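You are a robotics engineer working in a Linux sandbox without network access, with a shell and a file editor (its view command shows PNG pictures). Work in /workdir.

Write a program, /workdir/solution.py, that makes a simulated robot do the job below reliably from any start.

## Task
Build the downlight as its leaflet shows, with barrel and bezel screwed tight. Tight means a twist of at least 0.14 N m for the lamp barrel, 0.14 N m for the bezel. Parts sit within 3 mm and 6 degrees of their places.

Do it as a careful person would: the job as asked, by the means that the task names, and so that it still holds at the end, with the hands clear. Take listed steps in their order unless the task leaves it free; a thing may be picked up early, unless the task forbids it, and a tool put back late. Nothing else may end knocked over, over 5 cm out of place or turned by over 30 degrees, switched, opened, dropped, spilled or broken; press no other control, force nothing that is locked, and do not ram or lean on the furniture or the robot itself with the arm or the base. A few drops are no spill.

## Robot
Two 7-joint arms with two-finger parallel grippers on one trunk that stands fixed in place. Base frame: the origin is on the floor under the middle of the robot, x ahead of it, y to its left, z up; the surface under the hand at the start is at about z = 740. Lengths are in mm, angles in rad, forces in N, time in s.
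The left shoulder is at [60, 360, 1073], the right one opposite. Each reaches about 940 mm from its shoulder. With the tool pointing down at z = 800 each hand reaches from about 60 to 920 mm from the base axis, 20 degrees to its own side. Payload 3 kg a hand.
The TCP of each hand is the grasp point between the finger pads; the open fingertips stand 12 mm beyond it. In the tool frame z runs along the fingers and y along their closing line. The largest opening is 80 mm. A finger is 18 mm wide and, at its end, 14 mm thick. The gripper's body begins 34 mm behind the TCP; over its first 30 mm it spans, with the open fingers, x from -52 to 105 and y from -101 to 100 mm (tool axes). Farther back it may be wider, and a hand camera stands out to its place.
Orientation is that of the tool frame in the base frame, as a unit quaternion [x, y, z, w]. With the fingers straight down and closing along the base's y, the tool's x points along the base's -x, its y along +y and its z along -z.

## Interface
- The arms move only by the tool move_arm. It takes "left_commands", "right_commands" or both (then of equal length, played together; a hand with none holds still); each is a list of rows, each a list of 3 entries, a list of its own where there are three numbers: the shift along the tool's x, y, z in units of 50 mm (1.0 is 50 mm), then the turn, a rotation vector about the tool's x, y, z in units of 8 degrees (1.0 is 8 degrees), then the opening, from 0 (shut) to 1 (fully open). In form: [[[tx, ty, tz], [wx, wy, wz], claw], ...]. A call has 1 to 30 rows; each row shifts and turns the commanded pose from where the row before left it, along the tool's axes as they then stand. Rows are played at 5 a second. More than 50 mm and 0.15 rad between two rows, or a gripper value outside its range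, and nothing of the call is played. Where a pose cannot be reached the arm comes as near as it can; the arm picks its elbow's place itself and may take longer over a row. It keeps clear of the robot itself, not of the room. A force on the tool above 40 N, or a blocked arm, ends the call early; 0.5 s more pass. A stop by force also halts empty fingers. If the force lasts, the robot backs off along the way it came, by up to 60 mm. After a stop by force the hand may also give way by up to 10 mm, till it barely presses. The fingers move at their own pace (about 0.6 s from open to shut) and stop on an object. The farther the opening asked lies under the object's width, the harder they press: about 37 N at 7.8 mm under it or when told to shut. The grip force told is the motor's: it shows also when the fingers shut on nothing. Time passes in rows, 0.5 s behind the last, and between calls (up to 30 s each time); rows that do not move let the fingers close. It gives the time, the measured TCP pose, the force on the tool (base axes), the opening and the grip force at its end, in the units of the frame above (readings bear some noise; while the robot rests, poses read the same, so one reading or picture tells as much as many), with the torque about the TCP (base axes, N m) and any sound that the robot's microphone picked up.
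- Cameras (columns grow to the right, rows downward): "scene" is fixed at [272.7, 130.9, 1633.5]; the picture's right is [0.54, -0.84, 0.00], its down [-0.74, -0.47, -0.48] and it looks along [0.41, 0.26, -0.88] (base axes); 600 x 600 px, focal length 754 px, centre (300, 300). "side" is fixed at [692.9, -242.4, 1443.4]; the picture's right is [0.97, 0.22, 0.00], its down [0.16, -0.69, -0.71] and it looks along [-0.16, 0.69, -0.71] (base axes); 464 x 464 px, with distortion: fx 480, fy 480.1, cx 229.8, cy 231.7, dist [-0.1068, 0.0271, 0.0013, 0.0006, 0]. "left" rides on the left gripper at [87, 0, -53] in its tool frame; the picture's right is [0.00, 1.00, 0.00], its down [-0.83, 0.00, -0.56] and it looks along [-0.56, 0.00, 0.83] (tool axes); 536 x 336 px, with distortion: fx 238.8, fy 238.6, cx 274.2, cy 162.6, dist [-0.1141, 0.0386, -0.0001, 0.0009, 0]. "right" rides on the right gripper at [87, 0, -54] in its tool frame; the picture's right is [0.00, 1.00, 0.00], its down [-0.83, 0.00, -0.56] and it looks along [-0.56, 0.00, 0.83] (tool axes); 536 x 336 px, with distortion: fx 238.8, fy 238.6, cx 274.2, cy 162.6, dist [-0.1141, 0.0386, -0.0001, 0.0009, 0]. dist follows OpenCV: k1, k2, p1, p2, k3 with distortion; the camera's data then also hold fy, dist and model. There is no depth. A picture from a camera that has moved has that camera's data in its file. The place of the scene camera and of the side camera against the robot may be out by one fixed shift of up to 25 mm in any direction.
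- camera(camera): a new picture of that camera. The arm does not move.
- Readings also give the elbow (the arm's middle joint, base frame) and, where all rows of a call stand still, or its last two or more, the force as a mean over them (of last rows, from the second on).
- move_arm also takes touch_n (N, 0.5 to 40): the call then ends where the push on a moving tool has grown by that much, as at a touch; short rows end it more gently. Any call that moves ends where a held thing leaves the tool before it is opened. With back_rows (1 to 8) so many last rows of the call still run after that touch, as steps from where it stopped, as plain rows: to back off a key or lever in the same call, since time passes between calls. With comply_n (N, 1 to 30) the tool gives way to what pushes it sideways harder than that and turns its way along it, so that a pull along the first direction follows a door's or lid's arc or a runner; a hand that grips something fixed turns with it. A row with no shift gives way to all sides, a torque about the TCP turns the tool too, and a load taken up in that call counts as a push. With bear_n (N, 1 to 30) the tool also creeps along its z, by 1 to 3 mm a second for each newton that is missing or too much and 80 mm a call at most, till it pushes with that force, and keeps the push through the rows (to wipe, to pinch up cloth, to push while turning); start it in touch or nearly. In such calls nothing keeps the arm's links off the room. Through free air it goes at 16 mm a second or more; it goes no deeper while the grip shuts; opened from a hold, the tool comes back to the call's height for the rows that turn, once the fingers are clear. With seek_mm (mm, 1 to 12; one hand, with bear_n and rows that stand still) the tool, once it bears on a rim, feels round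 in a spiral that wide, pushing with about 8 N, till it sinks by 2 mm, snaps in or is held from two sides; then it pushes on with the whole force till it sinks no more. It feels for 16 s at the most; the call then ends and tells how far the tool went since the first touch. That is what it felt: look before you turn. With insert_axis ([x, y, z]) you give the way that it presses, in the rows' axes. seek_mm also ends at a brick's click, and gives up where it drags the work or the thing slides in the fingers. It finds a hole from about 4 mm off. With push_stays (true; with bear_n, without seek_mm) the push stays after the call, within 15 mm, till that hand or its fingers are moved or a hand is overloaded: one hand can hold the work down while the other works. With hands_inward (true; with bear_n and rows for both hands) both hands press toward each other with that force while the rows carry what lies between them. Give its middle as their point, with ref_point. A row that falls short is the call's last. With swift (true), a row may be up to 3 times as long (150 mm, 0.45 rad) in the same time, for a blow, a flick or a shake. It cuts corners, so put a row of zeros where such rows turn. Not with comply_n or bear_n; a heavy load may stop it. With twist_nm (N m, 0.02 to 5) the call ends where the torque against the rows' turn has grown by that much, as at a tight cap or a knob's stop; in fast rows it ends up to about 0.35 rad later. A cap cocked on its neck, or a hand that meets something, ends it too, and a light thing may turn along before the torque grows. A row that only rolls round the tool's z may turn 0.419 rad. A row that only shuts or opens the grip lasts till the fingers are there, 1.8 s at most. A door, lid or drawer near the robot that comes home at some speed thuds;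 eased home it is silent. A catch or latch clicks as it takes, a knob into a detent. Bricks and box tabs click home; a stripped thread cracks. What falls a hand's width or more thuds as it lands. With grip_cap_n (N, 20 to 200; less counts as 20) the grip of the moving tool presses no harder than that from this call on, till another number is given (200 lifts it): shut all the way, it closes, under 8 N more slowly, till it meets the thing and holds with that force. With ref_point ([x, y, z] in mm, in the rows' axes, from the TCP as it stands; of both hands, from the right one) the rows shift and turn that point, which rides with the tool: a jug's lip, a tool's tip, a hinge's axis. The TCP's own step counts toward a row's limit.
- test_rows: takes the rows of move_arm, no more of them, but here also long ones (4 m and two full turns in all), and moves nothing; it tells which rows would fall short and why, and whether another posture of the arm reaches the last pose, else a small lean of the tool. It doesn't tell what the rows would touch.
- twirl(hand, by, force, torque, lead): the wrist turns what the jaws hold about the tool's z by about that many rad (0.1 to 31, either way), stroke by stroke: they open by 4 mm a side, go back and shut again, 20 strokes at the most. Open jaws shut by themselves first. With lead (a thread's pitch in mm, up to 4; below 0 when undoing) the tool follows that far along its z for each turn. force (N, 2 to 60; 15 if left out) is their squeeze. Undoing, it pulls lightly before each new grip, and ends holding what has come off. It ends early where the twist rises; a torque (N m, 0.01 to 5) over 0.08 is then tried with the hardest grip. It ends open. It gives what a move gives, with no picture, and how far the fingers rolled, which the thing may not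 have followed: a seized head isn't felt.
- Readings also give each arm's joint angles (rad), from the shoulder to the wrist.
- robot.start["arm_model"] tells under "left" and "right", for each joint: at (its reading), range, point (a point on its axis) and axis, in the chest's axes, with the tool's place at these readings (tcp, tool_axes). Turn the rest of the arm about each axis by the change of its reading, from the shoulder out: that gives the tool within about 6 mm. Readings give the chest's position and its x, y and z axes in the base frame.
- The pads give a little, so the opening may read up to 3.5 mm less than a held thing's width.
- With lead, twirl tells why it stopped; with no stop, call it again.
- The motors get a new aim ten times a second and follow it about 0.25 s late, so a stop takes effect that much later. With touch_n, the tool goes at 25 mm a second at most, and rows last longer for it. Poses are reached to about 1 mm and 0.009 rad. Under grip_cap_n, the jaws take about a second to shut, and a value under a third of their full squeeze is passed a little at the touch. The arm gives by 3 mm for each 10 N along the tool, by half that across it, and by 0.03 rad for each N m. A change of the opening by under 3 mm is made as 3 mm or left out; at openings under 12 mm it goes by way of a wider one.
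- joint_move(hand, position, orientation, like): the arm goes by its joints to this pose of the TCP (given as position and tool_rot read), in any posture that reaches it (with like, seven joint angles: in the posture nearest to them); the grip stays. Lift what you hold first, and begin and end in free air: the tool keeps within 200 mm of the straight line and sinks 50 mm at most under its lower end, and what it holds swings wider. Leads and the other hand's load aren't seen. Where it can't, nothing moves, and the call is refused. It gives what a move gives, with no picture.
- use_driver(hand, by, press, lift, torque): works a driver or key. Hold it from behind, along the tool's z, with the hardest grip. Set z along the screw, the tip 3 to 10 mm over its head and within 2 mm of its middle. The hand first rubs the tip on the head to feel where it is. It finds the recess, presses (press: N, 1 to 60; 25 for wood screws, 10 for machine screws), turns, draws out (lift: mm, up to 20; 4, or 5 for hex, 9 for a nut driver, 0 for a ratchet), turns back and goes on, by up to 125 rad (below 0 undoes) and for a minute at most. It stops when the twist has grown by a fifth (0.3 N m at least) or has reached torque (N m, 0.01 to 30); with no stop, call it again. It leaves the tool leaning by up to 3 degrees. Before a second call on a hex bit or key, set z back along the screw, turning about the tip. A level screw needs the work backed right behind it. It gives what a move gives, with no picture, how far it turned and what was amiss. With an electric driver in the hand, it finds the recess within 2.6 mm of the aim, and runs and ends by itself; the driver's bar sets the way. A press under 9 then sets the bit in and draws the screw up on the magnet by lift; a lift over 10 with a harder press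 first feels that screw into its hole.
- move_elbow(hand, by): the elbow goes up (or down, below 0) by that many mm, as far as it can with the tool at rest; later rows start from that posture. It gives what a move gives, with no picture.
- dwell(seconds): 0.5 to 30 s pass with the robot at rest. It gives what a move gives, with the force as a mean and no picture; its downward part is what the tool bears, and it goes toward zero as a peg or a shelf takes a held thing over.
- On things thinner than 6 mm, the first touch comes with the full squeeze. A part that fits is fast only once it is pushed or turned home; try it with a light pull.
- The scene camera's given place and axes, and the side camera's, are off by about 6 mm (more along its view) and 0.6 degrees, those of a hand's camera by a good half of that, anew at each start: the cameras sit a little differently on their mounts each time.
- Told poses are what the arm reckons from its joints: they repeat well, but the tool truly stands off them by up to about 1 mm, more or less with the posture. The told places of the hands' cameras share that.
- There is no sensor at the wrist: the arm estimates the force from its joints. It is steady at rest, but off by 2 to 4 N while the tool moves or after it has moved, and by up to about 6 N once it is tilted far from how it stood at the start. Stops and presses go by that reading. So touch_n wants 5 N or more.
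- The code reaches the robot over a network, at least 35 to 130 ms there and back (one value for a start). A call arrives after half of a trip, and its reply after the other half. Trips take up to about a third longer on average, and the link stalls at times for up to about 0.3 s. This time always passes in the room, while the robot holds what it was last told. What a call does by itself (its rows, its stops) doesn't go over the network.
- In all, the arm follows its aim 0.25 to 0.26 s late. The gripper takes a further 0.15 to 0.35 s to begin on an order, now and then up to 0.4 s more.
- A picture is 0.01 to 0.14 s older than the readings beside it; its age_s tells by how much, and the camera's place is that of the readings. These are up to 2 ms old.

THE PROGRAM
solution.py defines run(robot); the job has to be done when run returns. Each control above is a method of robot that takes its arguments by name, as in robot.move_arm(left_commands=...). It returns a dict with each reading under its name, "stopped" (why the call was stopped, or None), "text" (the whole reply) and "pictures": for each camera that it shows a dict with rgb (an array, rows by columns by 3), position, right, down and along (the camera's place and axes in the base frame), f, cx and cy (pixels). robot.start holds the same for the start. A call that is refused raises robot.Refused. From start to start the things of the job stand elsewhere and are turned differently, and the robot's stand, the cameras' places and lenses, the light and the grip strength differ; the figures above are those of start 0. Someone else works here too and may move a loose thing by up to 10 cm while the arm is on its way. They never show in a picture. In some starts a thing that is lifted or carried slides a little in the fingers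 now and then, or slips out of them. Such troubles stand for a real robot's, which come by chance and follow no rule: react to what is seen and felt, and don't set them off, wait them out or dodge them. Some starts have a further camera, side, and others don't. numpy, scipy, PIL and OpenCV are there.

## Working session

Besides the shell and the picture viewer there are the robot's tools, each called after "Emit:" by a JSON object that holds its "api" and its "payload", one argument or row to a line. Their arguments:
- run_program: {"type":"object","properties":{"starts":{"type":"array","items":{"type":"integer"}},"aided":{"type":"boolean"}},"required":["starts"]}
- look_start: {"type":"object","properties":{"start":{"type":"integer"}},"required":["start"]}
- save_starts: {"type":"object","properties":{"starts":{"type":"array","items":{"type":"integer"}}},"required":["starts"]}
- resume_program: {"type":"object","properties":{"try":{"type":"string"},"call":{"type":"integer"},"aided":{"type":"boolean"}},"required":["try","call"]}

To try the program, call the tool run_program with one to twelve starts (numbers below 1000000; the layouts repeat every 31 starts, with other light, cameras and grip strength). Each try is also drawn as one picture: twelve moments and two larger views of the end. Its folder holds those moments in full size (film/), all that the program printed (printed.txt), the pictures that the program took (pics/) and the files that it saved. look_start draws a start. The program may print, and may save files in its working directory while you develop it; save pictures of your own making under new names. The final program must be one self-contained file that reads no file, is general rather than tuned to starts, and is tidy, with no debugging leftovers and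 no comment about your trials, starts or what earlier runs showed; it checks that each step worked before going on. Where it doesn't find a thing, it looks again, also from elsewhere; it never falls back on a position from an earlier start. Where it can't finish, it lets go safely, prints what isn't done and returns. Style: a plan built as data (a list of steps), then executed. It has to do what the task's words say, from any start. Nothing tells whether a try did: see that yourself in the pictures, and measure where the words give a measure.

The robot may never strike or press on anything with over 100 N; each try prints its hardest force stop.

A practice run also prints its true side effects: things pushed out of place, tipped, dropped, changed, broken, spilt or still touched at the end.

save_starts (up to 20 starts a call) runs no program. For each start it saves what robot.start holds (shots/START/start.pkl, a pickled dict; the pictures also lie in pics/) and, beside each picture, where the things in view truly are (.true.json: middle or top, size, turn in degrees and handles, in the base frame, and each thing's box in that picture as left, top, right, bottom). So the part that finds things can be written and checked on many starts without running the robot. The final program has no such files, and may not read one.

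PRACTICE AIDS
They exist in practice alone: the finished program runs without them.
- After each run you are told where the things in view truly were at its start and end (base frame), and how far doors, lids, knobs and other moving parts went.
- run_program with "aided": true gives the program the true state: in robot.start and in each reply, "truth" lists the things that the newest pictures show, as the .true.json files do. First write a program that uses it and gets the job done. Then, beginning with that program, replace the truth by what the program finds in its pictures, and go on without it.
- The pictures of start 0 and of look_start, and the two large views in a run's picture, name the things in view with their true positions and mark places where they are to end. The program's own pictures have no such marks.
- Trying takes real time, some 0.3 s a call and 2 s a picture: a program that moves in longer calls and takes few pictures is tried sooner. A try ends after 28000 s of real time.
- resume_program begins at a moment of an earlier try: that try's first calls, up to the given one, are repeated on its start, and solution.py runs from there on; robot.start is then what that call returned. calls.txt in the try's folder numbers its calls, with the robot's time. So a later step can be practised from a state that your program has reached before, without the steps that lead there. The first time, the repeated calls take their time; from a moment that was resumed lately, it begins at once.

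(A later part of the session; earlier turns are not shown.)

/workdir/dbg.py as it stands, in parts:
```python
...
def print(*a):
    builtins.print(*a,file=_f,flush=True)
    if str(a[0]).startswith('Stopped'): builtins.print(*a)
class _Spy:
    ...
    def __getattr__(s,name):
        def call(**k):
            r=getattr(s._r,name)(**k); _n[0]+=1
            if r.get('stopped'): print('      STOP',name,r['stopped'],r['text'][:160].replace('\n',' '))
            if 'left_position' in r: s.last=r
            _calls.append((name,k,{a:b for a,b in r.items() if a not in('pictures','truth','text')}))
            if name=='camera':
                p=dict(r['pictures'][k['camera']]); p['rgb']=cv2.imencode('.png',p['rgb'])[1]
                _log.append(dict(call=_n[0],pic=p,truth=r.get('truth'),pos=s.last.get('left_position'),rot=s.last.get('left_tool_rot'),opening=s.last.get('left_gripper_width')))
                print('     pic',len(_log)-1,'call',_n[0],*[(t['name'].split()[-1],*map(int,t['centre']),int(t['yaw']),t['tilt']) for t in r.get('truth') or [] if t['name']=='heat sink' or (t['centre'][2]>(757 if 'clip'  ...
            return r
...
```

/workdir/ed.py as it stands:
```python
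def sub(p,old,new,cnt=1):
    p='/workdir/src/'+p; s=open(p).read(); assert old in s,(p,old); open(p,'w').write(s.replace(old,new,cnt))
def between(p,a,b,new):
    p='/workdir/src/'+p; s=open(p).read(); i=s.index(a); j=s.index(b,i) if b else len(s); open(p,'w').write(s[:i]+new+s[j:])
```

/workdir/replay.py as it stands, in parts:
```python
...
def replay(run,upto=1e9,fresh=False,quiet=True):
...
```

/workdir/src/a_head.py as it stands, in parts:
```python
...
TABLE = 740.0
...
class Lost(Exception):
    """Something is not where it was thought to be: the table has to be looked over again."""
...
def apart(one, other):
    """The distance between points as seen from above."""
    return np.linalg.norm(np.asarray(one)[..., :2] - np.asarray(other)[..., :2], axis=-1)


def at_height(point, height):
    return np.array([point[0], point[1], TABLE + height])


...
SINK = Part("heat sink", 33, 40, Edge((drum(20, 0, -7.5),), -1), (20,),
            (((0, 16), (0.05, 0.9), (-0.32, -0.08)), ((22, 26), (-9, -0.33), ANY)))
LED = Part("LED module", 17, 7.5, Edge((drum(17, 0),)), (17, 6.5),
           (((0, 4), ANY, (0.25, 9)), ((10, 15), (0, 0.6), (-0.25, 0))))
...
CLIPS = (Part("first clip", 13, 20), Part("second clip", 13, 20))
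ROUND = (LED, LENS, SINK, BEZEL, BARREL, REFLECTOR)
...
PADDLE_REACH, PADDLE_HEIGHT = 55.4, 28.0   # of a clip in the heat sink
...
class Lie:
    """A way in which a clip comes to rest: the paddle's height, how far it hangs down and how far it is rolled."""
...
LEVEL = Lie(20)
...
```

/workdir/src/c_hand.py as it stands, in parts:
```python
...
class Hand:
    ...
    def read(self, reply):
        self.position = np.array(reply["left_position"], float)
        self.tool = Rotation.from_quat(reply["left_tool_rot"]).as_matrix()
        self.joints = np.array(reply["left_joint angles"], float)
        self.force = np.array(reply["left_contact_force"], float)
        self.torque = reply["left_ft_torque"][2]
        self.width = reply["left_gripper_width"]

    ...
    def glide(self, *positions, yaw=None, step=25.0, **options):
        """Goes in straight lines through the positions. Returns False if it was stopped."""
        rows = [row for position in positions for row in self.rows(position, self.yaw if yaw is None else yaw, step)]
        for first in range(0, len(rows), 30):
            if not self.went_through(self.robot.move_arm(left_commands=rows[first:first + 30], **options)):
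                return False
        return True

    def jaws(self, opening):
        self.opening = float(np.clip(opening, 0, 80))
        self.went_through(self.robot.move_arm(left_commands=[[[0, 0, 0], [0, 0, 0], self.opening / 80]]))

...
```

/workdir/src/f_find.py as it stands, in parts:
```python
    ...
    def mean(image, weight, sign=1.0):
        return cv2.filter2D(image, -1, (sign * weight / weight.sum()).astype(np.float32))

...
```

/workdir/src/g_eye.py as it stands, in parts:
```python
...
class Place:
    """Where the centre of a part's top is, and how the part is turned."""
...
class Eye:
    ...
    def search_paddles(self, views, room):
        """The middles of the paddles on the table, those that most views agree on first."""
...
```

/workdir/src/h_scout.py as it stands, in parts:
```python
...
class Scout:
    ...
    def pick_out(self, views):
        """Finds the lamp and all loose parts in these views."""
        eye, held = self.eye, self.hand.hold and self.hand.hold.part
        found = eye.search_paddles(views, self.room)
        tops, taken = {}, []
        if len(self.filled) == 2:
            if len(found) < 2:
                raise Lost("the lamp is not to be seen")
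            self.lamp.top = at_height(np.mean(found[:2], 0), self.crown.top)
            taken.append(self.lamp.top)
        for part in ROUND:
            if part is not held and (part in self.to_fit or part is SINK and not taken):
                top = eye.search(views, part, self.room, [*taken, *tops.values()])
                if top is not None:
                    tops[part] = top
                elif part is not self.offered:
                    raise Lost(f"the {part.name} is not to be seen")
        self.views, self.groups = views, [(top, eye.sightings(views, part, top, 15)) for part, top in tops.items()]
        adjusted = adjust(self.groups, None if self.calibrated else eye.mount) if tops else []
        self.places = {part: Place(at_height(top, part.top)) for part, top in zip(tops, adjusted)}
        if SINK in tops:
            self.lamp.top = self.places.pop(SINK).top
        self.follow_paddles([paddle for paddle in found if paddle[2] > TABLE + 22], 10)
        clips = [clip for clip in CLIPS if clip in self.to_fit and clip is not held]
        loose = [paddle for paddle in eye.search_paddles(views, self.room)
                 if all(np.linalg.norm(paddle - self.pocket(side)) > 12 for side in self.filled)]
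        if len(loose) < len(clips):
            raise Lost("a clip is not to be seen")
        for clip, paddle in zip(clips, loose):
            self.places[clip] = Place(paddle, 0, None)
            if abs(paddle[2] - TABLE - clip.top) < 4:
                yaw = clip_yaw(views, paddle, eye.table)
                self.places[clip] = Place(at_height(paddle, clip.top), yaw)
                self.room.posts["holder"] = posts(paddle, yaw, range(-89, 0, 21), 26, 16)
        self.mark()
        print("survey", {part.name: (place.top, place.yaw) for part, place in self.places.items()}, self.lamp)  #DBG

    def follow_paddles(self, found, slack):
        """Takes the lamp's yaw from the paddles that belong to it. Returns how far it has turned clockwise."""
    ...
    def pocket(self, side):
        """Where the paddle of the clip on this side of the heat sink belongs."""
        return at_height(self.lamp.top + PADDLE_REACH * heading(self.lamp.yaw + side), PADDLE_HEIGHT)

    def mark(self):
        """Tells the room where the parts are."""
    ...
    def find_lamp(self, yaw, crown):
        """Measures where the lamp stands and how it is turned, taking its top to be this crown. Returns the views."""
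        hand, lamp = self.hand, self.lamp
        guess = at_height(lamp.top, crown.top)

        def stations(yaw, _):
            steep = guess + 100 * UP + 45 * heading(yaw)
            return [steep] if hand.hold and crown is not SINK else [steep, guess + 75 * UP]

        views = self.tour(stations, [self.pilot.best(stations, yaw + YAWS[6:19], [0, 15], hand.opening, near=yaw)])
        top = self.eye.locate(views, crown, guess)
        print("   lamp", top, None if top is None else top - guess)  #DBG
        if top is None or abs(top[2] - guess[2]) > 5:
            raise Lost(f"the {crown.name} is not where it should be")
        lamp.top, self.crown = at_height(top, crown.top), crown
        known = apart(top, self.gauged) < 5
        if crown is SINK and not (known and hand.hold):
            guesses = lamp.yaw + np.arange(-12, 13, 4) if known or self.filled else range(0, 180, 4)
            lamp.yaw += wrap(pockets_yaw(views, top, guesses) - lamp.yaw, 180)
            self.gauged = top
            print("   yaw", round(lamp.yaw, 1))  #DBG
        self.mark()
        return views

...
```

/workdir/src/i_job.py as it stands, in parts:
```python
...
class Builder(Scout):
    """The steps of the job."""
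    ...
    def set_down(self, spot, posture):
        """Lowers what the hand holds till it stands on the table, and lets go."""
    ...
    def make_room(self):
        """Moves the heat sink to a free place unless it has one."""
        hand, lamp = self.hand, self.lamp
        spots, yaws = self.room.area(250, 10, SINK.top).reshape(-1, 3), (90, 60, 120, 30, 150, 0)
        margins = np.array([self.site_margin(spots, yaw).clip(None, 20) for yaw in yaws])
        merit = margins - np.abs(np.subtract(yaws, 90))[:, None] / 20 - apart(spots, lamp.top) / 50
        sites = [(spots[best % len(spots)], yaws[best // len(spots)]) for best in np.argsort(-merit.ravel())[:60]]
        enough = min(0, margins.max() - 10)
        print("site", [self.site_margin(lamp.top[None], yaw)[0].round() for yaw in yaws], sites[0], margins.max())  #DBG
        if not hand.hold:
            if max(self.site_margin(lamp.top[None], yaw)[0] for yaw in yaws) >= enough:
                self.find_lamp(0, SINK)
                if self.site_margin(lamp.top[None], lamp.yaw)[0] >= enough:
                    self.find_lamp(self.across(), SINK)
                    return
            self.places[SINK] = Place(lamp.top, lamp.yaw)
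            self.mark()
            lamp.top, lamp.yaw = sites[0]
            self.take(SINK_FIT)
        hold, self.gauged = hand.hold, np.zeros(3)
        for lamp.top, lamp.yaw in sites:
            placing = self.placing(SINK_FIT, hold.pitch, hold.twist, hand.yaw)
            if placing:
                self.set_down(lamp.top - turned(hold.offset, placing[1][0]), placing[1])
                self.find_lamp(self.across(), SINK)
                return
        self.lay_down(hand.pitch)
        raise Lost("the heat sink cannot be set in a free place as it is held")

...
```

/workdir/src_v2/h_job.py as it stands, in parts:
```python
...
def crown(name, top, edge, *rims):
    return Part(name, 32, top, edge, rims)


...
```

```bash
                yaws = wrap(self.lamp.yaw + side - twist, fit.key) + fit.key * np.arange(-1, 2)
                yaws = yaws[np.abs(yaws) < 200]
            for posture in self.pilot.postures(stations, yaws, [pitch], fit.width + 10, ("lamp", fit.part), near)[:1]:
                return side, posture
        return None

    def slid(self):
        """How far the held part is seen to have slid down in the fingers. For a clip that cannot be seen."""
        hold = self.hand.hold
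        return slide(hold.view, self.eye.look(), hold.face) if hold.view else 0.0

    def feel_in(self, fit, side, posture):
        """Lowers the held part on its place, then on the places round it, till it goes down to its seat."""
        hand, depth = self.hand, fit.rim - fit.seat
        target = at_height(self.goal(fit, side), fit.rim) - turned(hand.hold.offset, posture[0])
        print("put", fit.part.name, side, posture, hand.hold.offset, self.lamp)  #DBG
        self.pilot.travel(target + 25 * UP, posture, ("lamp",))
        headroom, sideways = (4, 2.5) if fit.part in CLIPS else (0, 1.2)
        slid = self.slid()
        for step in sorted(FEEL, key=lambda step: np.hypot(step[0], step[1] * sideways))[:21]:
            self.lower(target + turned(step, hand.yaw) + (slid + headroom) * UP, depth + headroom)
            slid = self.slid()
            short = hand.position[2] - target[2] - slid + depth - 0.3
            print("   feel", *step[:2].round(1), round(short, 1), "short")  #DBG
            if fit.play[0] < short < fit.play[1]:
                return True
            hand.glide(at_height(hand.aim, target[2] - TABLE + slid + headroom + 5))
        return False

    def set_in(self, fit):
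        """Takes the held part to the lamp and leaves it in its place."""
        hand, hold = self.hand, self.hand.hold
        placing = self.placing(fit, hold.pitch, hold.twist, hand.yaw)
        if placing:
            self.find_lamp(placing[1][0], self.crown)
            placing = self.placing(fit, hold.pitch, hold.twist, hand.yaw)
        self.offered = fit.part
        if not (placing and self.feel_in(fit, *placing)):
            self.rise()
            self.lay_down(hand.pitch)
            raise Lost(f"the {fit.part.name} does not go on as it is held")
        self.let_go()

    def put_on(self, fit):
        """Fetches a part, sets it on the lamp and checks that it sits there."""
        if fit.part in self.places:
            self.take(fit)
        if self.hand.hold:
            self.set_in(fit)
        views = self.find_lamp(self.across(), fit.crown)
        if fit.part in CLIPS:
            seen = {side: self.eye.locate(views, fit.part, self.pocket(side), 12) for side in (0, 180)}
            print("   paddles", [None if seen[side] is None else turned(seen[side] - self.pocket(side), -self.lamp.yaw - side) for side in seen])  #DBG
            filled = [side for side, paddle in seen.items()
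                      if paddle is not None and np.linalg.norm(paddle - self.pocket(side)) < 3]
            if len(filled) <= len(self.filled):
                raise Lost(f"the {fit.part.name} does not sit in its pocket")
            self.filled = filled
            self.mark()
        self.to_fit.remove(fit.part)

    # ------------------------------------------------------------ screwing

    def stroke(self, push, turns):
        """Presses the fingertips on the lamp's top and turns clockwise in steps.

        Returns the mean torque, or None if the hand was stopped."""
        hand, touch = self.hand, self.lamp.top + TIP * UP
        hand.glide(touch + 15 * UP, touch + 3 * UP)
        lag, rest = hand.position - hand.aim, hand.force[2]
        depth, torques = 0.3 * push, []
        for turn in (0, 0, *turns):
            if not hand.glide(touch - lag + depth * (self.creep - UP), yaw=hand.yaw - turn, step=4):
                hand.glide(hand.aim + 30 * UP)
                return None
            print("      ", turn, round(depth, 1), hand.position - touch, hand.force, hand.torque)  #DBG
            if turn:
                torques.append(hand.torque)
                self.creep -= 0.5 * (hand.position - touch) * [1, 1, 0] / depth
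            depth = np.clip(depth + 0.3 * (push + rest - hand.force[2]), 2, 18)
        self.crown = replace(self.crown, top=hand.position[2] - TIP - TABLE + 0.3)
        self.lamp.top = at_height(self.lamp.top, self.crown.top)
        hand.glide(hand.position - lag + UP, step=4)
        hand.glide(hand.aim + 30 * UP)
        return np.mean(torques)

    def idle_torque(self):
        """What the torque reads while the hand turns clockwise in free air."""
        hand, torques = self.hand, []
        for _ in range(10):
            hand.glide(hand.aim, yaw=hand.yaw - 5)
            torques.append(hand.torque)
        return np.mean(torques)

    def screw(self, radius, seat):
        """Screws down the ring on top of the lamp, whose top then is at the height seat.

        Only the table's friction holds the lamp, and that grows with the push. So when the lamp turns along under a
        firm push, the thread has borne a firm twist."""
        hand, lamp = self.hand, self.lamp
        hand.jaws(2 * radius - 14)

        def stations(yaw, _):
            return [lamp.top + TIP * UP, lamp.top + 85 * UP + 30 * heading(yaw)]

        posture = self.pilot.best(stations, YAWS, [0], hand.opening, ("lamp",), 60, (0, 60, 120))
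        print("screw", posture)  #DBG
        self.watch(posture)
        for _ in range(20):
            self.stroke(LIGHT_PUSH, [30] * (4 if self.crown.top > seat + 0.8 else 2))
            print("stroke", round(self.crown.top, 2))  #DBG
            if self.watch(posture) > 25 and self.crown.top < seat + 1.5:
                break
        else:
            raise Failed("the ring does not screw down")
        turned_along = False
        for push in FIRM_PUSHES:
            idle = self.idle_torque()
            self.pilot.travel(lamp.top + 40 * UP, posture, ("lamp",))
            torque = self.stroke(push, [5] * 10)
            turn = self.watch(posture)
            print("tighten", push, torque and round(torque - idle, 3), round(idle, 3), round(turn), self.crown.top)  #DBG
            turned_along |= torque is not None and turn > 20
            if torque is not None and torque - idle > TIGHT:
                break
        else:
            if not turned_along:
                raise Failed("the ring does not get tight")
        self.mark()


PLAN = [
    ("look the table over", Builder.explore),
    ("calibrate the hand's camera", Builder.calibrate),
    ("give the heat sink room", Builder.make_room),
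    ("put the first clip in", Builder.put_on, CLIP_FITS[0]),
    ("put the second clip in", Builder.put_on, CLIP_FITS[1]),
    ("set the LED module on its pins", Builder.put_on, LED_FIT),
    ("set the barrel on", Builder.put_on, BARREL_FIT),
    ("screw the barrel tight", Builder.screw, 21.4, 66),
    ("put the reflector in", Builder.put_on, REFLECTOR_FIT),
    ("lay the lens on", Builder.put_on, LENS_FIT),
    ("set the bezel on", Builder.put_on, BEZEL_FIT),
    ("screw the bezel tight", Builder.screw, 25, 81.3),
]


def run(robot):
    builder = Builder(robot)
    for number, (words, action, *arguments) in enumerate(PLAN):
        print("==", words)  #DBG
        try:
            builder.persist(action, arguments)
        except (Failed, robot.Refused) as trouble:
            print(f"Stopped: {trouble}. Not done: {'; '.join(step[0] for step in PLAN[number:])}.")
            builder.eye.look()  #DBG
            break
    builder.withdraw()
E
git -C /workdir status >/dev/null 2>&1; mv src/h_job.py src/h_scout.py
python3 - <<'E'
from ed import *
sub('a_head.py','from dataclasses import dataclass, replace\nfrom itertools import combinations, product','from contextlib import suppress\nfrom dataclasses import dataclass, replace\nfrom itertools import product')
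sub('d_room.py','class Room:','''def posts(point, yaw, steps, radius, height):
    """A row of posts, these steps from a point along yaw."""
    return np.array([(*(point + step * heading(yaw))[:2], radius, height) for step in steps])


class Room:''')
s=open('/workdir/src/d_room.py').read()
s=s.replace('''        for posts in self.posts.values():
            region &= (apart(points[:, :, None], posts) > posts[:, 2] + 8).all(-1)
''','''        region &= self.gap(points.reshape(-1, 3), self.posts).reshape(x.shape) > 8
''').replace('''        posts = np.concatenate([np.zeros((0, 4)), *(self.posts[name] for name in names)])
        return (apart(points[:, None], posts) - posts[:, 2]).min(1, initial=1000)''','''        things = np.concatenate([np.zeros((0, 4)), *(self.posts[name] for name in names)])
        return (apart(points[:, None], things) - things[:, 2]).min(1, initial=1000)''').replace('''for name, posts in self.posts.items():''','''for name, thing in self.posts.items():''').replace('''apart(centres[low][:, None], posts) - posts[:, 2]''','''apart(centres[low][:, None], thing) - thing[:, 2]''').replace('TABLE - posts[:, 3]','TABLE - thing[:, 3]')
open('/workdir/src/d_room.py','w').write(s)
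sub('g_eye.py','''yet to be examined
''','''yet to be examined

    def level_pitch(self, yaw, pitch):
        """The hand's pitch at which the part is level, once gripped at this yaw and pitch."""
        return pitch + self.lie.tilt * np.cos(np.radians(yaw - self.yaw))
''')
E
./build.sh dbg.py; cat > t41.py <<'E'
from t37 import *
for run,(c,yaw,tilt),V,table in cases:
    eye=Eye(None); eye.table=table
    p=eye.locate(V[:3],CLIPS[0],at_height(c+9*heading(yaw),7),20); t=time.time()
    print(run,yaw,tilt); clip_pose(V[:3],p,table)
print(time.time()-t)
E
sed -i '/^PADDLE = /d;/^STEEL = /d' t37.py; python3 t41.py
```

```text
1468 solution.py
028_start3 130.0 16
   lies [605.51 403.45 747.98] [2.94 3.55 2.75 2.77 3.19] (132, Lie(height=7.7, tilt=16, roll=0))
028_start3 87.0 180
   lies [526.88 309.07 745.38] [2.44 2.99 2.41 2.34 3.45] (87, Lie(height=5, tilt=0, roll=180))
028_start4 -132.0 180
   lies [461.3  456.29 744.5 ] [2.54 3.1  2.83 2.8  3.58] (-129, Lie(height=5, tilt=0, roll=180))
028_start5 -116.0 180
   lies [682.31 242.14 744.86] [2.63 3.15 2.68 2.63 3.54] (-117, Lie(height=5, tilt=0, roll=180))
028_start5 37.0 180
   lies [610.56 291.69 745.03] [2.82 3.29 2.71 3.05 3.6 ] (36, Lie(height=5, tilt=0, roll=180))
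028_start7 -47.0 180
   lies [706.74 310.09 745.64] [2.41 2.95 2.39 2.33 3.41] (-48, Lie(height=5, tilt=0, roll=180))
028_start8 114.0 90
   lies [424.56 384.58 747.93] [1.81 2.49 3.31 3.03 2.49] (117, Lie(height=7.7, tilt=0, roll=90))
0.023841142654418945
```

```bash
cd /workdir && python3 - <<'E'
from ed import *
sub('a_head.py','from itertools import product','from itertools import combinations, product')
between('h_scout.py','        found = eye.search_paddles(views, self.room)\n        tops','        for part in ROUND:\n            if part is not held','''        tops, taken = {}, []
        if len(self.filled) == 2:
            pairs = list(combinations(eye.search_paddles(views, self.room), 2))
            if not pairs:
                raise Lost("the lamp is not to be seen")
            pair = min(pairs, key=lambda two: abs(apart(*two) - 2 * PADDLE_REACH))
            self.lamp.top = at_height(np.mean(pair, 0), self.crown.top)
            taken.append(self.lamp.top)
''')
between('h_scout.py','        self.follow_paddles([paddle for paddle in found if','            self.places[clip] = Place(paddle, 0, None)','''        found = eye.search_paddles(views, self.room)
        self.follow_paddles([paddle for paddle in found if paddle[2] > TABLE + PADDLE_HEIGHT - 4], 10)
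        clips = [clip for clip in CLIPS if clip in self.to_fit and clip is not held]
        loose = [paddle for paddle in found if all(np.linalg.norm(paddle - self.pocket(side)) > 12 for side in self.filled)]
        if len(loose) < len(clips):
            raise Lost("a clip is not to be seen")
        for clip, paddle in zip(clips, sorted(loose[:len(clips)], key=lambda paddle: -abs(paddle[2] - TABLE - LEVEL.height))):
''')
sub('h_scout.py','if known or self.filled else','if self.filled or known and self.offered else')
sub('i_job.py','''            self.places[SINK] = Place(lamp.top, lamp.yaw)
            self.mark()
            lamp.top, lamp.yaw = sites[0]
''','''            self.places[SINK] = Place(lamp.top, lamp.yaw)
            lamp.top, lamp.yaw = sites[0]
            self.mark()
''')
sub('i_job.py','''        for lamp.top, lamp.yaw in sites:
''','''        for site in sites:
            lamp.top, lamp.yaw = site
''')
sub('i_job.py','''            if placing:
                self.set_down(lamp.top''','''            if placing:
                self.mark()
                self.set_down(lamp.top''')
between('i_job.py','            filled = [side for side, paddle','        self.to_fit.remove','''            self.filled = [side for side, paddle in seen.items()
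                           if paddle is not None and np.linalg.norm(paddle - self.pocket(side)) < 3]
            self.mark()
            if len(self.filled) <= CLIPS.index(fit.part):
                raise Lost(f"the {fit.part.name} does not sit in its pocket")
''')
E
cat > exp_drop.py <<'E'


_lift, _dropped = Builder.lift, set()
def _lift_and_drop(self, hold):
    _lift(self, hold)
    if hold.part in CLIPS and hold.part not in _dropped:
        _dropped.add(hold.part)
        if hold.part is CLIPS[1]: self.hand.glide(self.hand.aim + [-20, -10, -40])
        print("DROP")
        self.hand.hold = None
        self.hand.jaws(60)
        raise Lost("dropped")
Builder.lift = _lift_and_drop
PLAN = PLAN[:5]
E
python3 - <<'E'
s=open('/workdir/dbg.py').read()
s=s.replace("""(t['centre'][2]>(757 if 'clip' in t['name'] else 764.5) and""","""(t['name']=='spring clip' and t['tilt']>1) or (t['centre'][2]>(757 if 'clip' in t['name'] else 764.5) and""")
open('/workdir/dbg.py','w').write(s)
E
./build.sh exp_drop.py dbg.py; python3 - <<'E'
from replay import replay
import time
t=time.time(); N=replay('028_start3',36,fresh=True,quiet=False); print(time.time()-t)
E
```

```text
1484 solution.py
== look the table over
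   search LED module 0.86 [414.45967742 363.         747.5       ]
   search lens 0.82 [463.95967742 513.         752.        ]
   search heat sink 0.83 [498.45967742 361.5        780.        ]
   search bezel 0.86 [694.95967742 315.         761.        ]
   search barrel 0.73 [600.45967742 478.5        774.        ]
   search reflector 0.66 [445.95967742 192.         760.        ]
     sight LED module 0.92 (np.float64(1.0), array([415.14492337, 362.26518027, 747.5       ]))
     sight LED module -0.0 None
     sight LED module 0.93 (np.float64(1.0), array([414.25025117, 363.95659838, 747.5       ]))
     sight LED module -0.0 None
     sight LED module 0.94 (np.float64(0.92), array([417.96517587, 362.12784271, 747.5       ]))
     sight LED module 0.94 (np.float64(1.0), array([415.27030778, 363.32035496, 747.5       ]))
     sight lens 0.94 (np.float64(1.0), array([466.31262933, 514.48203859, 752.        ]))
     sight lens -0.0 None
     sight lens -0.0 None
     sight lens -0.0 None
     sight lens -0.0 None
     sight lens 0.95 (np.float64(0.97), array([466.19829583, 515.64603544, 752.        ]))
     sight heat sink 0.98 (np.float64(1.0), array([497.22481219, 359.8031941 , 780.        ]))
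     sight heat sink -0.0 None
     sight heat sink 0.89 (np.float64(0.94), array([497.21483454, 361.93060215, 780.        ]))
     sight heat sink 0.8 (np.float64(0.96), array([499.92381889, 360.03612001, 780.        ]))
     sight heat sink -0.0 None
     sight heat sink 0.98 (np.float64(0.93), array([497.02809793, 360.7389893 , 780.        ]))
     sight bezel 0.9 (np.float64(0.93), array([693.67245017, 316.20849513, 761.        ]))
     sight bezel 0.91 (np.float64(0.93), array([693.72641418, 316.0676443 , 761.        ]))
     sight bezel 0.95 (np.float64(0.82), array([693.94409888, 317.54958081, 761.        ]))
     sight bezel 0.92 (np.float64(0.96), array([697.62441899, 315.50655742, 761.        ]))
     sight bezel -0.0 None
     sight bezel -0.0 None
     sight barrel 0.72 (np.float64(1.0), array([598.09066825, 477.87002981, 774.        ]))
     sight barrel 0.8 (np.float64(1.0), array([597.78437585, 477.74630997, 774.        ]))
     sight barrel 0.84 (np.float64(1.0), array([597.56912675, 479.67629845, 774.        ]))
     sight barrel -0.0 None
     sight barrel -0.0 None
     sight barrel 0.81 (np.float64(0.97), array([598.18573475, 479.4388787 , 774.        ]))
     sight reflector 0.71 (np.float64(0.95), array([445.70492958, 195.58845222, 760.        ]))
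     sight reflector -0.0 None
     sight reflector 0.26 None
     sight reflector 0.44 (np.float64(0.74), array([446.7110257, 195.7662258, 760.       ]))
     sight reflector 0.77 (np.float64(0.8), array([448.57335488, 195.56552497, 760.        ]))
     sight reflector -0.0 None
   paddle at [596.17881003 280.02652707 759.6649447 ] 6
   paddle at [590.96973652 373.40393655 759.97865311] 6
survey {'LED module': (array([417.61128223, 363.14582563, 747.5       ]), 0.0), 'lens': (array([468.28189183, 514.74215704, 752.        ]), 0.0), 'bezel': (array([696.10677116, 317.43017056, 761.        ]), 0.0), 'barrel': (array([599.71208425, 479.12909619, 774.        ]), 0.0), 'reflector': (array([448.13490633, 197.21976661, 760.        ]), 0.0), 'first clip': (array([596.17881003, 280.02652707, 760.        ]), np.float64(-87.0)), 'second clip': (array([590.96973652, 373.40393655, 760.        ]), np.float64(93.0))} Place(top=array([499.12320529, 361.0297464 , 780.        ]), yaw=0.0, lie=Lie(height=20, tilt=0, roll=0))
room 592.0 833.3319327731092 376.0
== calibrate the hand's camera
     sight heat sink 0.85 (np.float64(0.99), array([500.32805682, 362.23142301, 780.        ]))
     sight heat sink 0.6 (np.float64(0.62), array([500.15622781, 362.32617233, 780.        ]))
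     sight heat sink 0.95 (np.float64(1.0), array([499.05649993, 361.2979014 , 780.        ]))
     sight heat sink 0.84 (np.float64(0.94), array([498.97381229, 361.21039379, 780.        ]))
     sight heat sink 0.95 (np.float64(1.0), array([499.97735057, 359.95762741, 780.        ]))
     sight heat sink 0.83 (np.float64(0.95), array([500.10495884, 360.00662184, 780.        ]))
mount heat sink [ 2.26050039  0.16669254  1.42691399 -0.46004132 -0.24230289 -0.31522652] [-0.70839578  0.37032156 -0.1374474 ] 6 [0.08558717 0.1613397  0.10301713 0.07863526 0.18488018 0.02594869]
   search LED module 0.86 [418.33193277 360.         747.5       ]
   search lens 0.82 [467.83193277 511.5        752.        ]
   search heat sink 0.84 [500.83193277 358.5        780.        ]
   search bezel 0.86 [698.83193277 318.         761.        ]
   search barrel 0.74 [599.83193277 477.         774.        ]
   search reflector 0.65 [448.33193277 195.         760.        ]
     sight LED module 0.91 (np.float64(1.0), array([418.38850536, 362.40846345, 747.5       ]))
     sight LED module -0.0 None
     sight LED module 0.93 (np.float64(1.0), array([418.09333599, 362.14274083, 747.5       ]))
     sight LED module -0.0 None
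     sight LED module 0.92 (np.float64(0.94), array([418.26612444, 362.94535537, 747.5       ]))
     sight LED module 0.94 (np.float64(1.0), array([418.55227507, 362.04391541, 747.5       ]))
     sight lens 0.95 (np.float64(1.0), array([468.81963396, 513.91383224, 752.        ]))
     sight lens -0.0 None
     sight lens -0.0 None
     sight lens -0.0 None
     sight lens -0.0 None
     sight lens 0.95 (np.float64(0.97), array([469.06547756, 513.80123834, 752.        ]))
     sight heat sink 0.98 (np.float64(1.0), array([499.88390642, 360.30294219, 780.        ]))
     sight heat sink -0.0 None
     sight heat sink 0.88 (np.float64(0.92), array([500.88064274, 360.55009025, 780.        ]))
     sight heat sink 0.8 (np.float64(0.95), array([501.11397169, 360.0814324 , 780.        ]))
     sight heat sink -0.0 None
     sight heat sink 0.98 (np.float64(0.93), array([500.08108093, 359.88537973, 780.        ]))
     sight bezel 0.91 (np.float64(0.93), array([695.97561544, 317.592471  , 761.        ]))
     sight bezel 0.91 (np.float64(0.93), array([696.55233068, 316.87792117, 761.        ]))
     sight bezel 0.94 (np.float64(0.82), array([697.05820793, 316.66044605, 761.        ]))
     sight bezel 0.92 (np.float64(0.98), array([697.58429843, 316.87490561, 761.        ]))
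     sight bezel -0.0 None
     sight bezel -0.0 None
     sight barrel 0.71 (np.float64(1.0), array([599.92944479, 478.24425354, 774.        ]))
     sight barrel 0.78 (np.float64(1.0), array([600.45085439, 477.55845439, 774.        ]))
     sight barrel 0.83 (np.float64(1.0), array([600.85597791, 477.99863995, 774.        ]))
     sight barrel -0.0 None
     sight barrel -0.0 None
     sight barrel 0.8 (np.float64(0.97), array([600.3716285 , 478.26335127, 774.        ]))
     sight reflector 0.7 (np.float64(0.96), array([449.11364714, 196.64282167, 760.        ]))
     sight reflector -0.0 None
     sight reflector 0.26 None
     sight reflector 0.44 (np.float64(0.74), array([449.29734165, 196.89095838, 760.        ]))
     sight reflector 0.77 (np.float64(0.8), array([449.27570512, 197.17883188, 760.        ]))
     sight reflector -0.0 None
   paddle at [597.12433196 279.50052389 759.54101394] 6
   paddle at [591.83314886 372.77929895 759.58324496] 6
survey {'LED module': (array([418.70498824, 362.30637979, 747.5       ]), 0.0), 'lens': (array([469.01276851, 513.78745164, 752.        ]), 0.0), 'bezel': (array([696.97221912, 316.94898237, 761.        ]), 0.0), 'barrel': (array([600.46793589, 478.25509772, 774.        ]), 0.0), 'reflector': (array([449.27613758, 196.96442421, 760.        ]), 0.0), 'first clip': (array([597.12433196, 279.50052389, 760.        ]), np.float64(-87.0)), 'second clip': (array([591.83314886, 372.77929895, 760.        ]), np.float64(93.0))} Place(top=array([500.2510062 , 360.24615164, 780.        ]), yaw=0.0, lie=Lie(height=20, tilt=0, roll=0))
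== give the heat sink room
site [np.float64(20.0), np.float64(20.0), np.float64(14.0), np.float64(-6.0), np.float64(-7.0), np.float64(-19.0)] (array([503.33193277, 332.        , 780.        ]), 90) 20.0
end call 34 joint_move
15.007709503173828
```

Emit:
{"api": "run_program", "payload": {
  "starts": [3,4,5,8],
  "aided": true
}}

```text
start 3: the program ran to its end; ended at 816 s after 646 calls; force stops 0; side effects: none; picture: runs/029_start3/film.png
truly, at the start (base frame, mm): heat sink middle [501.0, 361.0, 763.0], turned 11.0 degrees; led module middle [420.0, 363.0, 744.0], turned 168.0 degrees; spring clip middle [597.0, 288.0, 754.0], turned -87.0 degrees; spring clip middle [593.0, 365.0, 754.0], turned 93.0 degrees; reflector middle [450.0, 197.0, 750.0], turned -122.0 degrees; frosted lens middle [470.0, 515.0, 746.0], turned 8.0 degrees; lamp barrel middle [602.0, 479.0, 757.0], turned 57.0 degrees; bezel middle [698.0, 318.0, 750.0], turned -75.0 degrees; green plug middle [542.0, 28.0, 746.0], turned 90.0 degrees; red plug middle [490.0, 28.0, 746.0], turned 90.0 degrees; yellow plug middle [594.0, 28.0, 746.0], turned 90.0 degrees; blue plug middle [438.0, 28.0, 746.0], turned 90.0 degrees; clip holder middle [595.0, 326.0, 748.0], turned -87.0 degrees
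truly, at the end (base frame, mm): heat sink middle [506.0, 330.0, 763.0], turned 89.0 degrees; led module middle [420.0, 363.0, 744.0], turned 168.0 degrees; spring clip middle [507.0, 376.0, 762.0], turned 89.0 degrees; spring clip middle [506.0, 284.0, 762.0], turned -91.0 degrees; reflector middle [450.0, 197.0, 750.0], turned -122.0 degrees; frosted lens middle [470.0, 515.0, 746.0], turned 8.0 degrees; lamp barrel middle [602.0, 479.0, 757.0], turned 57.0 degrees; bezel middle [698.0, 318.0, 750.0], turned -75.0 degrees; clip holder middle [595.0, 327.0, 748.0], turned -87.0 degrees; red plug middle [490.0, 28.0, 746.0], turned 90.0 degrees; green plug middle [542.0, 28.0, 746.0], turned 90.0 degrees; blue plug middle [438.0, 28.0, 746.0], turned 90.0 degrees; yellow plug middle [594.0, 28.0, 746.0], turned 90.0 degrees; brown mailer left inner wall middle [543.0, -527.0, 741.0], turned to 0.0 degrees (shut 90.0, open 0.0); downlight leaflet middle [926.0, 334.0, 873.0], turned -74.0 degrees; brown mailer left wall top middle [543.0, -564.0, 741.0], turned to 0.0 degrees (shut 90.0, open 0.0)
truly, parts that move: brown mailer left inner wall turns from 90 (shut) to 0 (open) degrees: 0 at the start, 0 to 0 on the way, 0 at the end; brown mailer left wall top turns from 90 (shut) to 0 (open) degrees: 0 at the start, 0 to 0 on the way, 0 at the end

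start 4: the program ran to its end; ended at 548 s after 436 calls; force stops 0; side effects: none; picture: runs/029_start4/film.png
truly, at the start (base frame, mm): heat sink middle [341.0, 242.0, 763.0], turned 131.0 degrees; led module middle [527.0, 623.0, 744.0], turned 165.0 degrees; spring clip middle [537.0, 477.0, 754.0], turned -90.0 degrees; spring clip middle [537.0, 554.0, 754.0], turned 90.0 degrees; reflector middle [402.0, 557.0, 750.0], turned 74.0 degrees; frosted lens middle [619.0, 511.0, 746.0], turned 30.0 degrees; lamp barrel middle [587.0, 282.0, 757.0], turned -70.0 degrees; bezel middle [424.0, 391.0, 750.0], turned -156.0 degrees; red plug middle [390.0, 128.0, 746.0], turned 90.0 degrees; green plug middle [442.0, 128.0, 746.0], turned 90.0 degrees; blue plug middle [338.0, 128.0, 746.0], turned 90.0 degrees; yellow plug middle [494.0, 128.0, 746.0], turned 90.0 degrees; clip holder middle [537.0, 516.0, 748.0], turned -90.0 degrees
truly, at the end (base frame, mm): heat sink middle [488.0, 282.0, 763.0], turned 91.0 degrees; led module middle [527.0, 623.0, 744.0], turned 165.0 degrees; spring clip middle [489.0, 236.0, 762.0], turned -89.0 degrees; spring clip middle [487.0, 329.0, 762.0], turned 91.0 degrees; reflector middle [402.0, 557.0, 750.0], turned 74.0 degrees; frosted lens middle [619.0, 511.0, 746.0], turned 30.0 degrees; lamp barrel middle [587.0, 282.0, 757.0], turned -70.0 degrees; bezel middle [424.0, 391.0, 750.0], turned -156.0 degrees; yellow plug middle [494.0, 128.0, 746.0], turned 90.0 degrees; green plug middle [442.0, 128.0, 746.0], turned 90.0 degrees; red plug middle [390.0, 128.0, 746.0], turned 90.0 degrees; blue plug middle [338.0, 128.0, 746.0], turned 90.0 degrees; clip holder middle [537.0, 516.0, 748.0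], turned -90.0 degrees; socket lid middle [622.0, -405.0, 794.0], turned to -0.0 degrees (shut 0.0, open 115.0); downlight leaflet middle [803.0, 432.0, 873.0], turned -90.0 degrees; brown mailer left inner wall middle [443.0, -427.0, 741.0], turned to 0.0 degrees (shut 90.0, open 0.0)
truly, parts that move: socket lid turns from 0 (shut) to 115 (open) degrees: -0 at the start, -0 to -0 on the way, -0 at the end; brown mailer left inner wall turns from 90 (shut) to 0 (open) degrees: 0 at the start, 0 to 0 on the way, 0 at the end; brown mailer left wall top turns from 90 (shut) to 0 (open) degrees: 0 at the start, 0 to 0 on the way, 0 at the end; brown mailer left outer wall turns from 90 (shut) to 0 (open) degrees: -0 at the start, -0 to -0 on the way, -0 at the end; brown mailer left back ear turns from 90 (shut) to 0 (open) degrees: 0 at the start, 0 to 0 on the way, 0 at the end

start 5: the program ran to its end; ended at 339 s after 299 calls; force stops 0; side effects: none; picture: runs/029_start5/film.png
truly, at the start (base frame, mm): heat sink middle [718.0, 216.0, 763.0], turned 11.0 degrees; led module middle [795.0, 222.0, 744.0], turned 16.0 degrees; spring clip middle [666.0, 288.0, 754.0], turned -103.0 degrees; spring clip middle [683.0, 362.0, 754.0], turned 77.0 degrees; reflector middle [549.0, 185.0, 750.0], turned -49.0 degrees; frosted lens middle [522.0, 345.0, 746.0], turned -11.0 degrees; lamp barrel middle [674.0, 138.0, 757.0], turned -15.0 degrees; bezel middle [768.0, 128.0, 750.0], turned 106.0 degrees; blue plug middle [538.0, -22.0, 746.0], turned 90.0 degrees; clip holder middle [675.0, 325.0, 748.0], turned -103.0 degrees; red plug middle [590.0, -22.0, 746.0], turned 90.0 degrees; green plug middle [642.0, -22.0, 746.0],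 turned 90.0 degrees
truly, at the end (base frame, mm): heat sink middle [760.0, 293.0, 763.0], turned 61.0 degrees; led module middle [795.0, 222.0, 744.0], turned 16.0 degrees; spring clip middle [782.0, 333.0, 762.0], turned 61.0 degrees; spring clip middle [737.0, 252.0, 762.0], turned -119.0 degrees; reflector middle [549.0, 185.0, 750.0], turned -49.0 degrees; frosted lens middle [522.0, 345.0, 746.0], turned -11.0 degrees; lamp barrel middle [674.0, 138.0, 757.0], turned -15.0 degrees; bezel middle [768.0, 128.0, 750.0], turned 106.0 degrees; clip holder middle [676.0, 325.0, 748.0], turned -103.0 degrees; downlight leaflet middle [1001.0, 243.0, 873.0], turned -96.0 degrees; yellow plug middle [694.0, -22.0, 746.0], turned 90.0 degrees; green plug middle [642.0, -22.0, 746.0], turned 90.0 degrees; red plug middle [590.0, -22.0, 746.0], turned 90.0 degrees; blue plug middle [538.0, -22.0, 746.0], turned 90.0 degrees

start 8: the program ran to its end; ended at 490 s after 406 calls; force stops 0; side effects: none; picture: runs/029_start8/film.png
truly, at the start (base frame, mm): heat sink middle [607.0, 96.0, 763.0], turned 169.0 degrees; led module middle [486.0, 74.0, 744.0], turned -103.0 degrees; spring clip middle [521.0, 318.0, 754.0], turned -75.0 degrees; spring clip middle [501.0, 392.0, 754.0], turned 105.0 degrees; reflector middle [529.0, 205.0, 750.0], turned -109.0 degrees; frosted lens middle [302.0, 66.0, 746.0], turned -66.0 degrees; lamp barrel middle [298.0, 309.0, 757.0], turned 128.0 degrees; bezel middle [399.0, 140.0, 750.0], turned -167.0 degrees; yellow plug middle [444.0, -22.0, 746.0], turned 90.0 degrees; green plug middle [392.0, -22.0, 746.0], turned 90.0 degrees; red plug middle [340.0, -22.0, 746.0], turned 90.0 degrees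; blue plug middle [288.0, -22.0, 746.0], turned 90.0 degrees; clip holder middle [511.0, 355.0, 748.0], turned -75.0 degrees; wiring chart middle [807.0, -215.0, 933.0], turned -90.0 degrees
truly, at the end (base frame, mm): heat sink middle [433.0, 273.0, 763.0], turned 89.0 degrees; led module middle [486.0, 74.0, 744.0], turned -103.0 degrees; spring clip middle [434.0, 320.0, 762.0], turned 89.0 degrees; spring clip middle [549.0, 133.0, 747.0], turned -90.0 degrees; reflector middle [439.0, 210.0, 750.0], turned -107.0 degrees; frosted lens middle [302.0, 66.0, 746.0], turned -66.0 degrees; lamp barrel middle [298.0, 309.0, 757.0], turned 128.0 degrees; bezel middle [399.0, 140.0, 750.0], turned -167.0 degrees; yellow plug middle [444.0, -22.0, 746.0], turned 90.0 degrees; downlight leaflet middle [770.0, 287.0, 873.0], turned -86.0 degrees; green plug middle [392.0, -22.0, 746.0], turned 90.0 degrees; clip holder middle [509.0, 354.0, 748.0], turned -75.0 degrees; red plug middle [340.0, -22.0, 746.0], turned 90.0 degrees; blue plug middle [288.0, -22.0, 746.0], turned 90.0 degrees; socket lid middle [572.0, -555.0, 794.0], turned to -0.0 degrees (shut 0.0, open 115.0); wiring chart middle [807.0, -215.0, 933.0], turned -90.0 degrees
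truly, parts that move: socket lid turns from 0 (shut) to 115 (open) degrees: -0 at the start, -0 to -0 on the way, -0 at the end
Stopped: the second clip does not turn the right way up. Not done: put the second clip in.
```

```bash
cd /workdir && cat > clips.sh <<'E'
#!/bin/bash
echo "#### $1"
sed -n '/first clip in/,/set the LED/p' runs/$1/out.txt | grep -v '^     sight\|search\|^       \|^survey\|seen\|yaw [-0-9.]*$\|  lamp\|paddle at' | sed "s/Place(top=array.*//; s/  */ /g; s/('sink'[^)]*)//; s/('clip', //g; s/Lie(height=//" | awk '/^ pic/{$1="";$2="";$3="";$4=""; if($0!=last && $0 ~ /[0-9]/) print "   T",$0; last=$0; next} /^ feel/{printf "{%s,%s:%s}", $2,$3,$4; next} {print substr($0,1,150)}'
E
chmod +x clips.sh; ./clips.sh 029_start8; ./clips.sh 029_start3
```

```text
#### 029_start8
== put the first clip in
take first clip [-74. 0. -0.5]
 grip [ 0.38 0.06 -0.2 ] 14.0
DROP
LOST dropped
take first clip [-75. 0. -0.5]
 grip [-0.1 0.2 0.2] 14.2
   T     434, 309, 870, 89, 0)
   T     433, 264, 845, 89, 0)
put first clip 0 [89.07 0. -0.5 ] [ 0.22 0. -24.2 ] 
{0.0,0.0:0.9}   T     434, 320, 762, 89, 4)
 paddles [array([ 0.42, -0.37, -0.59]), None]
== put the second clip in
take second clip [-75. 0. -0.5]
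 grip [-0.64 -0.19 -0.1 ] 14.2
DROP
LOST dropped
   T     434, 320, 762, 89, 4) 558, 261, 747, 63, 90)
 lies [556.66 270.96 751.13] [2.23 2.49 2.98 3.29 2.3 ] (60, 7.7, tilt=0, roll=-90))
shift second clip [ 60. -10. -0.5] 14.2 15.133313515528812
 grip [-0.16 0.24 -0.41] 6.2
lay down [554.2 124. 740. ] [-90. -10. -0.5]
   T     434, 320, 762, 89, 4) 549, 133, 747, -90, 90)
 lies [554.36 123.39 751.83] [2.18 2.42 2.83 3.18 2.18] (-93, 7.7, tilt=0, roll=-90))
shift second clip [-93. 0. -0.5] 14.2 15.826403821529539
 grip [-0.06 0.61 -0.23] 6.0
lay down [554.2 124. 740. ] [-90. 0. -0.5]
   T     434, 320, 762, 89, 4) 550, 131, 747, -90, 90)
 lies [554.9 121.96 751.9 ] [2.15 2.41 2.81 3.15 2.14] (-93, 7.7, tilt=0, roll=-90))
shift second clip [-93. 0. -0.5] 14.2 15.902253194246896
 grip [-0.3 -0.06 -0.1 ] 6.0
lay down [554.2 124. 740. ] [-90. 0. -0.5]
   T     434, 320, 762, 89, 4) 549, 133, 747, -90, 90)
 lies [554.29 124.42 752.01] [2.17 2.45 2.79 3.12 2.18] (-93, 7.7, tilt=0, roll=-90))
shift second clip [-93. 0. -0.5] 14.2 16.01088112291518
 grip [-0.09 -0.12 0.29] 6.0
lay down [554.2 124. 740. ] [-90. 0. -0.5]
 lies [553.79 123.75 751.97] [2.2 2.46 2.84 3.2 2.19] (-93, 7.7, tilt=0, roll=-90))
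shift second clip [-93. 0. -0.5] 14.2 15.966407179786529
 grip [0.51 0.15 0.53] 6.0
lay down [554.2 124. 740. ] [-90. 0. -0.5]
   T     434, 320, 762, 89, 4) 548, 133, 747, -90, 90)
 lies [553.76 123.82 751.92] [2.15 2.43 2.79 3.13 2.16] (-93, 7.7, tilt=0, roll=-90))
shift second clip [-93. 0. -0.5] 14.2 15.924513824578185
 grip [-1.06 -0.02 0.38] 6.0
lay down [554.2 124. 740. ] [-90. 0. -0.5]
Stopped: the second clip does not turn the right way up. Not done: put the second clip in.
   T     434, 320, 762, 89, 4) 549, 133, 747, -90, 90)
#### 029_start3
== put the first clip in
take first clip [-87. -10. -0.5]
 grip [ 0.24 -0.58 0.52] 14.5
DROP
LOST dropped
take first clip [-87. -10. -0.5]
 grip [ 0.41 -0.35 -0.08] 14.5
   T     507, 368, 868, 89, 10)
   T     506, 323, 843, 89, 10)
put first clip 0 [ 89.22 -10. -0.5 ] [ -0.39 -0. -25.3 ] 
{0.0,0.0:-0.5}   T     507, 377, 762, 89, 4)
 paddles [array([ 0.18, -1.75, -1.26]), None]
== put the second clip in
take second clip [-87. 0. -0.5]
 grip [0.32 0.44 0. ] 14.5
DROP
LOST dropped
   T     507, 377, 762, 89, 4) 567, 264, 749, -93, 180)
 lies [565.98 256.06 744.37] [2.66 3.2 2.54 2.42 3.55] (-93, 5, tilt=0, roll=180))
shift second clip [-183. 25. -0.5] 39.0 13.5
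 grip [0.23 0.56 0.92] 38.5
lay down [672.82 192. 740. ] [-165. -50. -0.1]
   T     507, 377, 762, 89, 4) 679, 194, 747, -72, 90)
 lies [686.06 187.34 750.52] [2.22 2.58 3. 3.3 2.38] (-75, 7.7, tilt=0, roll=-90))
shift second clip [-165. 25. -0.5] 39.0 13.5
 grip [-0.76 0.78 -0.08] 38.8
 STOP move_arm stopped in row 5 (left hand): the held thing left the tool; the commanded pose is now the measured one time_s: 308.3 left_position: [68
LOST the second clip slips out of the fingers
   T     507, 377, 762, 89, 4) 601, 185, 749, 25, 180)
 lies [608.24 189.54 744.6 ] [2.63 3.16 2.67 2.61 3.58] (24, 5, tilt=0, roll=180))
shift second clip [-66. 25. -0.5] 39.0 13.5
 grip [ 0.55 0.05 -0.38] 38.8
lay down [672.82 192. 740. ] [ 60. -50. -0.5]
   T     507, 377, 762, 89, 4) 671, 190, 747, 152, 90)
 lies [660.24 189.45 749.14] [2.3 2.85 3.13 3.52 2.66] (147, 7.7, tilt=0, roll=-90))
shift second clip [-33. 0. -0.5] 14.2 13.5
 grip [0.16 0.25 0.5 ] 6.5
lay down [672.82 192. 740. ] [-75. 0. -0.5]
   T     507, 377, 762, 89, 4) 681, 185, 747, 105, 90)
 lies [672.45 193.04 750.82] [2.11 2.46 2.88 3.19 2.22] (99, 7.7, tilt=0, roll=-90))
shift second clip [ 9. 25. -0.5] 39.0 13.5
 grip [ 0.59 -0.46 -0.08] 38.8
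lay down [672.82 192. 740. ] [ 60. -50. -0.5]
   T     507, 377, 762, 89, 4) 670, 193, 744, 166, 16)
 lies [659.63 195.4 746.92] [2.75 3.55 2.78 2.8 3.24] (168, 7.7, tilt=16, roll=0))
take second clip [-12. 0. -0.5]
 grip [ 0.53 -0.6 0.1 ] 14.5
 STOP joint_move stopped (left hand): the held thing left the tool; the commanded pose is now the measured one time_s: 507.1 left_position: [613.6, 25
LOST the second clip slips out of the fingers
   T     507, 377, 762, 89, 4) 645, 169, 749, 166, 180)
 lies [636.32 171.76 744.51] [2.8 3.25 2.89 2.67 3.62] (165, 5, tilt=0, roll=180))
shift second clip [-15. 0. -0.5] 14.2 13.5
 grip [-0.32 1.04 0.2 ] 14.0
lay down [672.82 192. 740. ] [-75. 0. -0.5]
   T     507, 377, 762, 89, 4) 676, 182, 749, 104, 180)
 lies [672.6 190.37 744.79] [2.66 3.15 2.6 2.34 3.57] (105, 5, tilt=0, roll=180))
shift second clip [-165. 25. -0.5] 39.0 13.5
 grip [-0.61 0.31 0.32] 38.8
lay down [672.82 192. 740. ] [-165. -50. -0.1]
   T     507, 377, 762, 89, 4) 676, 191, 747, 109, 90)
 lies [677.12 201.04 750.15] [2.07 2.59 3.31 3. 2.42] (111, 7.7, tilt=0, roll=90))
shift second clip [-159. 25. -0.5] 39.0 13.5
 grip [0.05 0.04 0.62] 38.8
lay down [672.82 192. 740. ] [-165. -50. -0.1]
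   T     507, 377, 762, 89, 4) 677, 195, 744, 99, 16)
 lies [674.9 204.35 747.72] [2.66 3.51 2.79 2.51 3.22] (99, 7.7, tilt=16, roll=0))
take second clip [-81. 0. -0.5]
 grip [-0.67 0.61 -0.9 ] 14.5
 STOP move_arm stopped in row 4 (left hand): the held thing left the tool; the commanded pose is now the measured one time_s: 721.2 left_position: [67
LOST the second clip slips out of the fingers
   T     507, 377, 762, 89, 4) 680, 179, 744, 99, 16)
 lies [677.98 189.07 747.38] [2.62 3.52 2.74 2.47 3.24] (99, 7.7, tilt=16, roll=0))
take second clip [-81. 0. -0.5]
 grip [0.41 0.33 0.4 ] 14.2
   T     507, 377, 762, 89, 4) 507, 385, 870, -91, 16)
   T     507, 377, 762, 89, 4) 507, 339, 845, -91, 16)
put second clip 180 [ 89.07 -16. -0.5 ] [ -1.56 -0. -26.33] 
{0.0,0.0:9.8}{-0.9,0.0:10.0}{0.9,0.0:-0.0}   T     507, 376, 762, 89, 4) 506, 284, 762, -91, 4)
 paddles [array([ 0.15, 0.44, -1.47]), array([ 0.52, 0.62, -1.69])]
```

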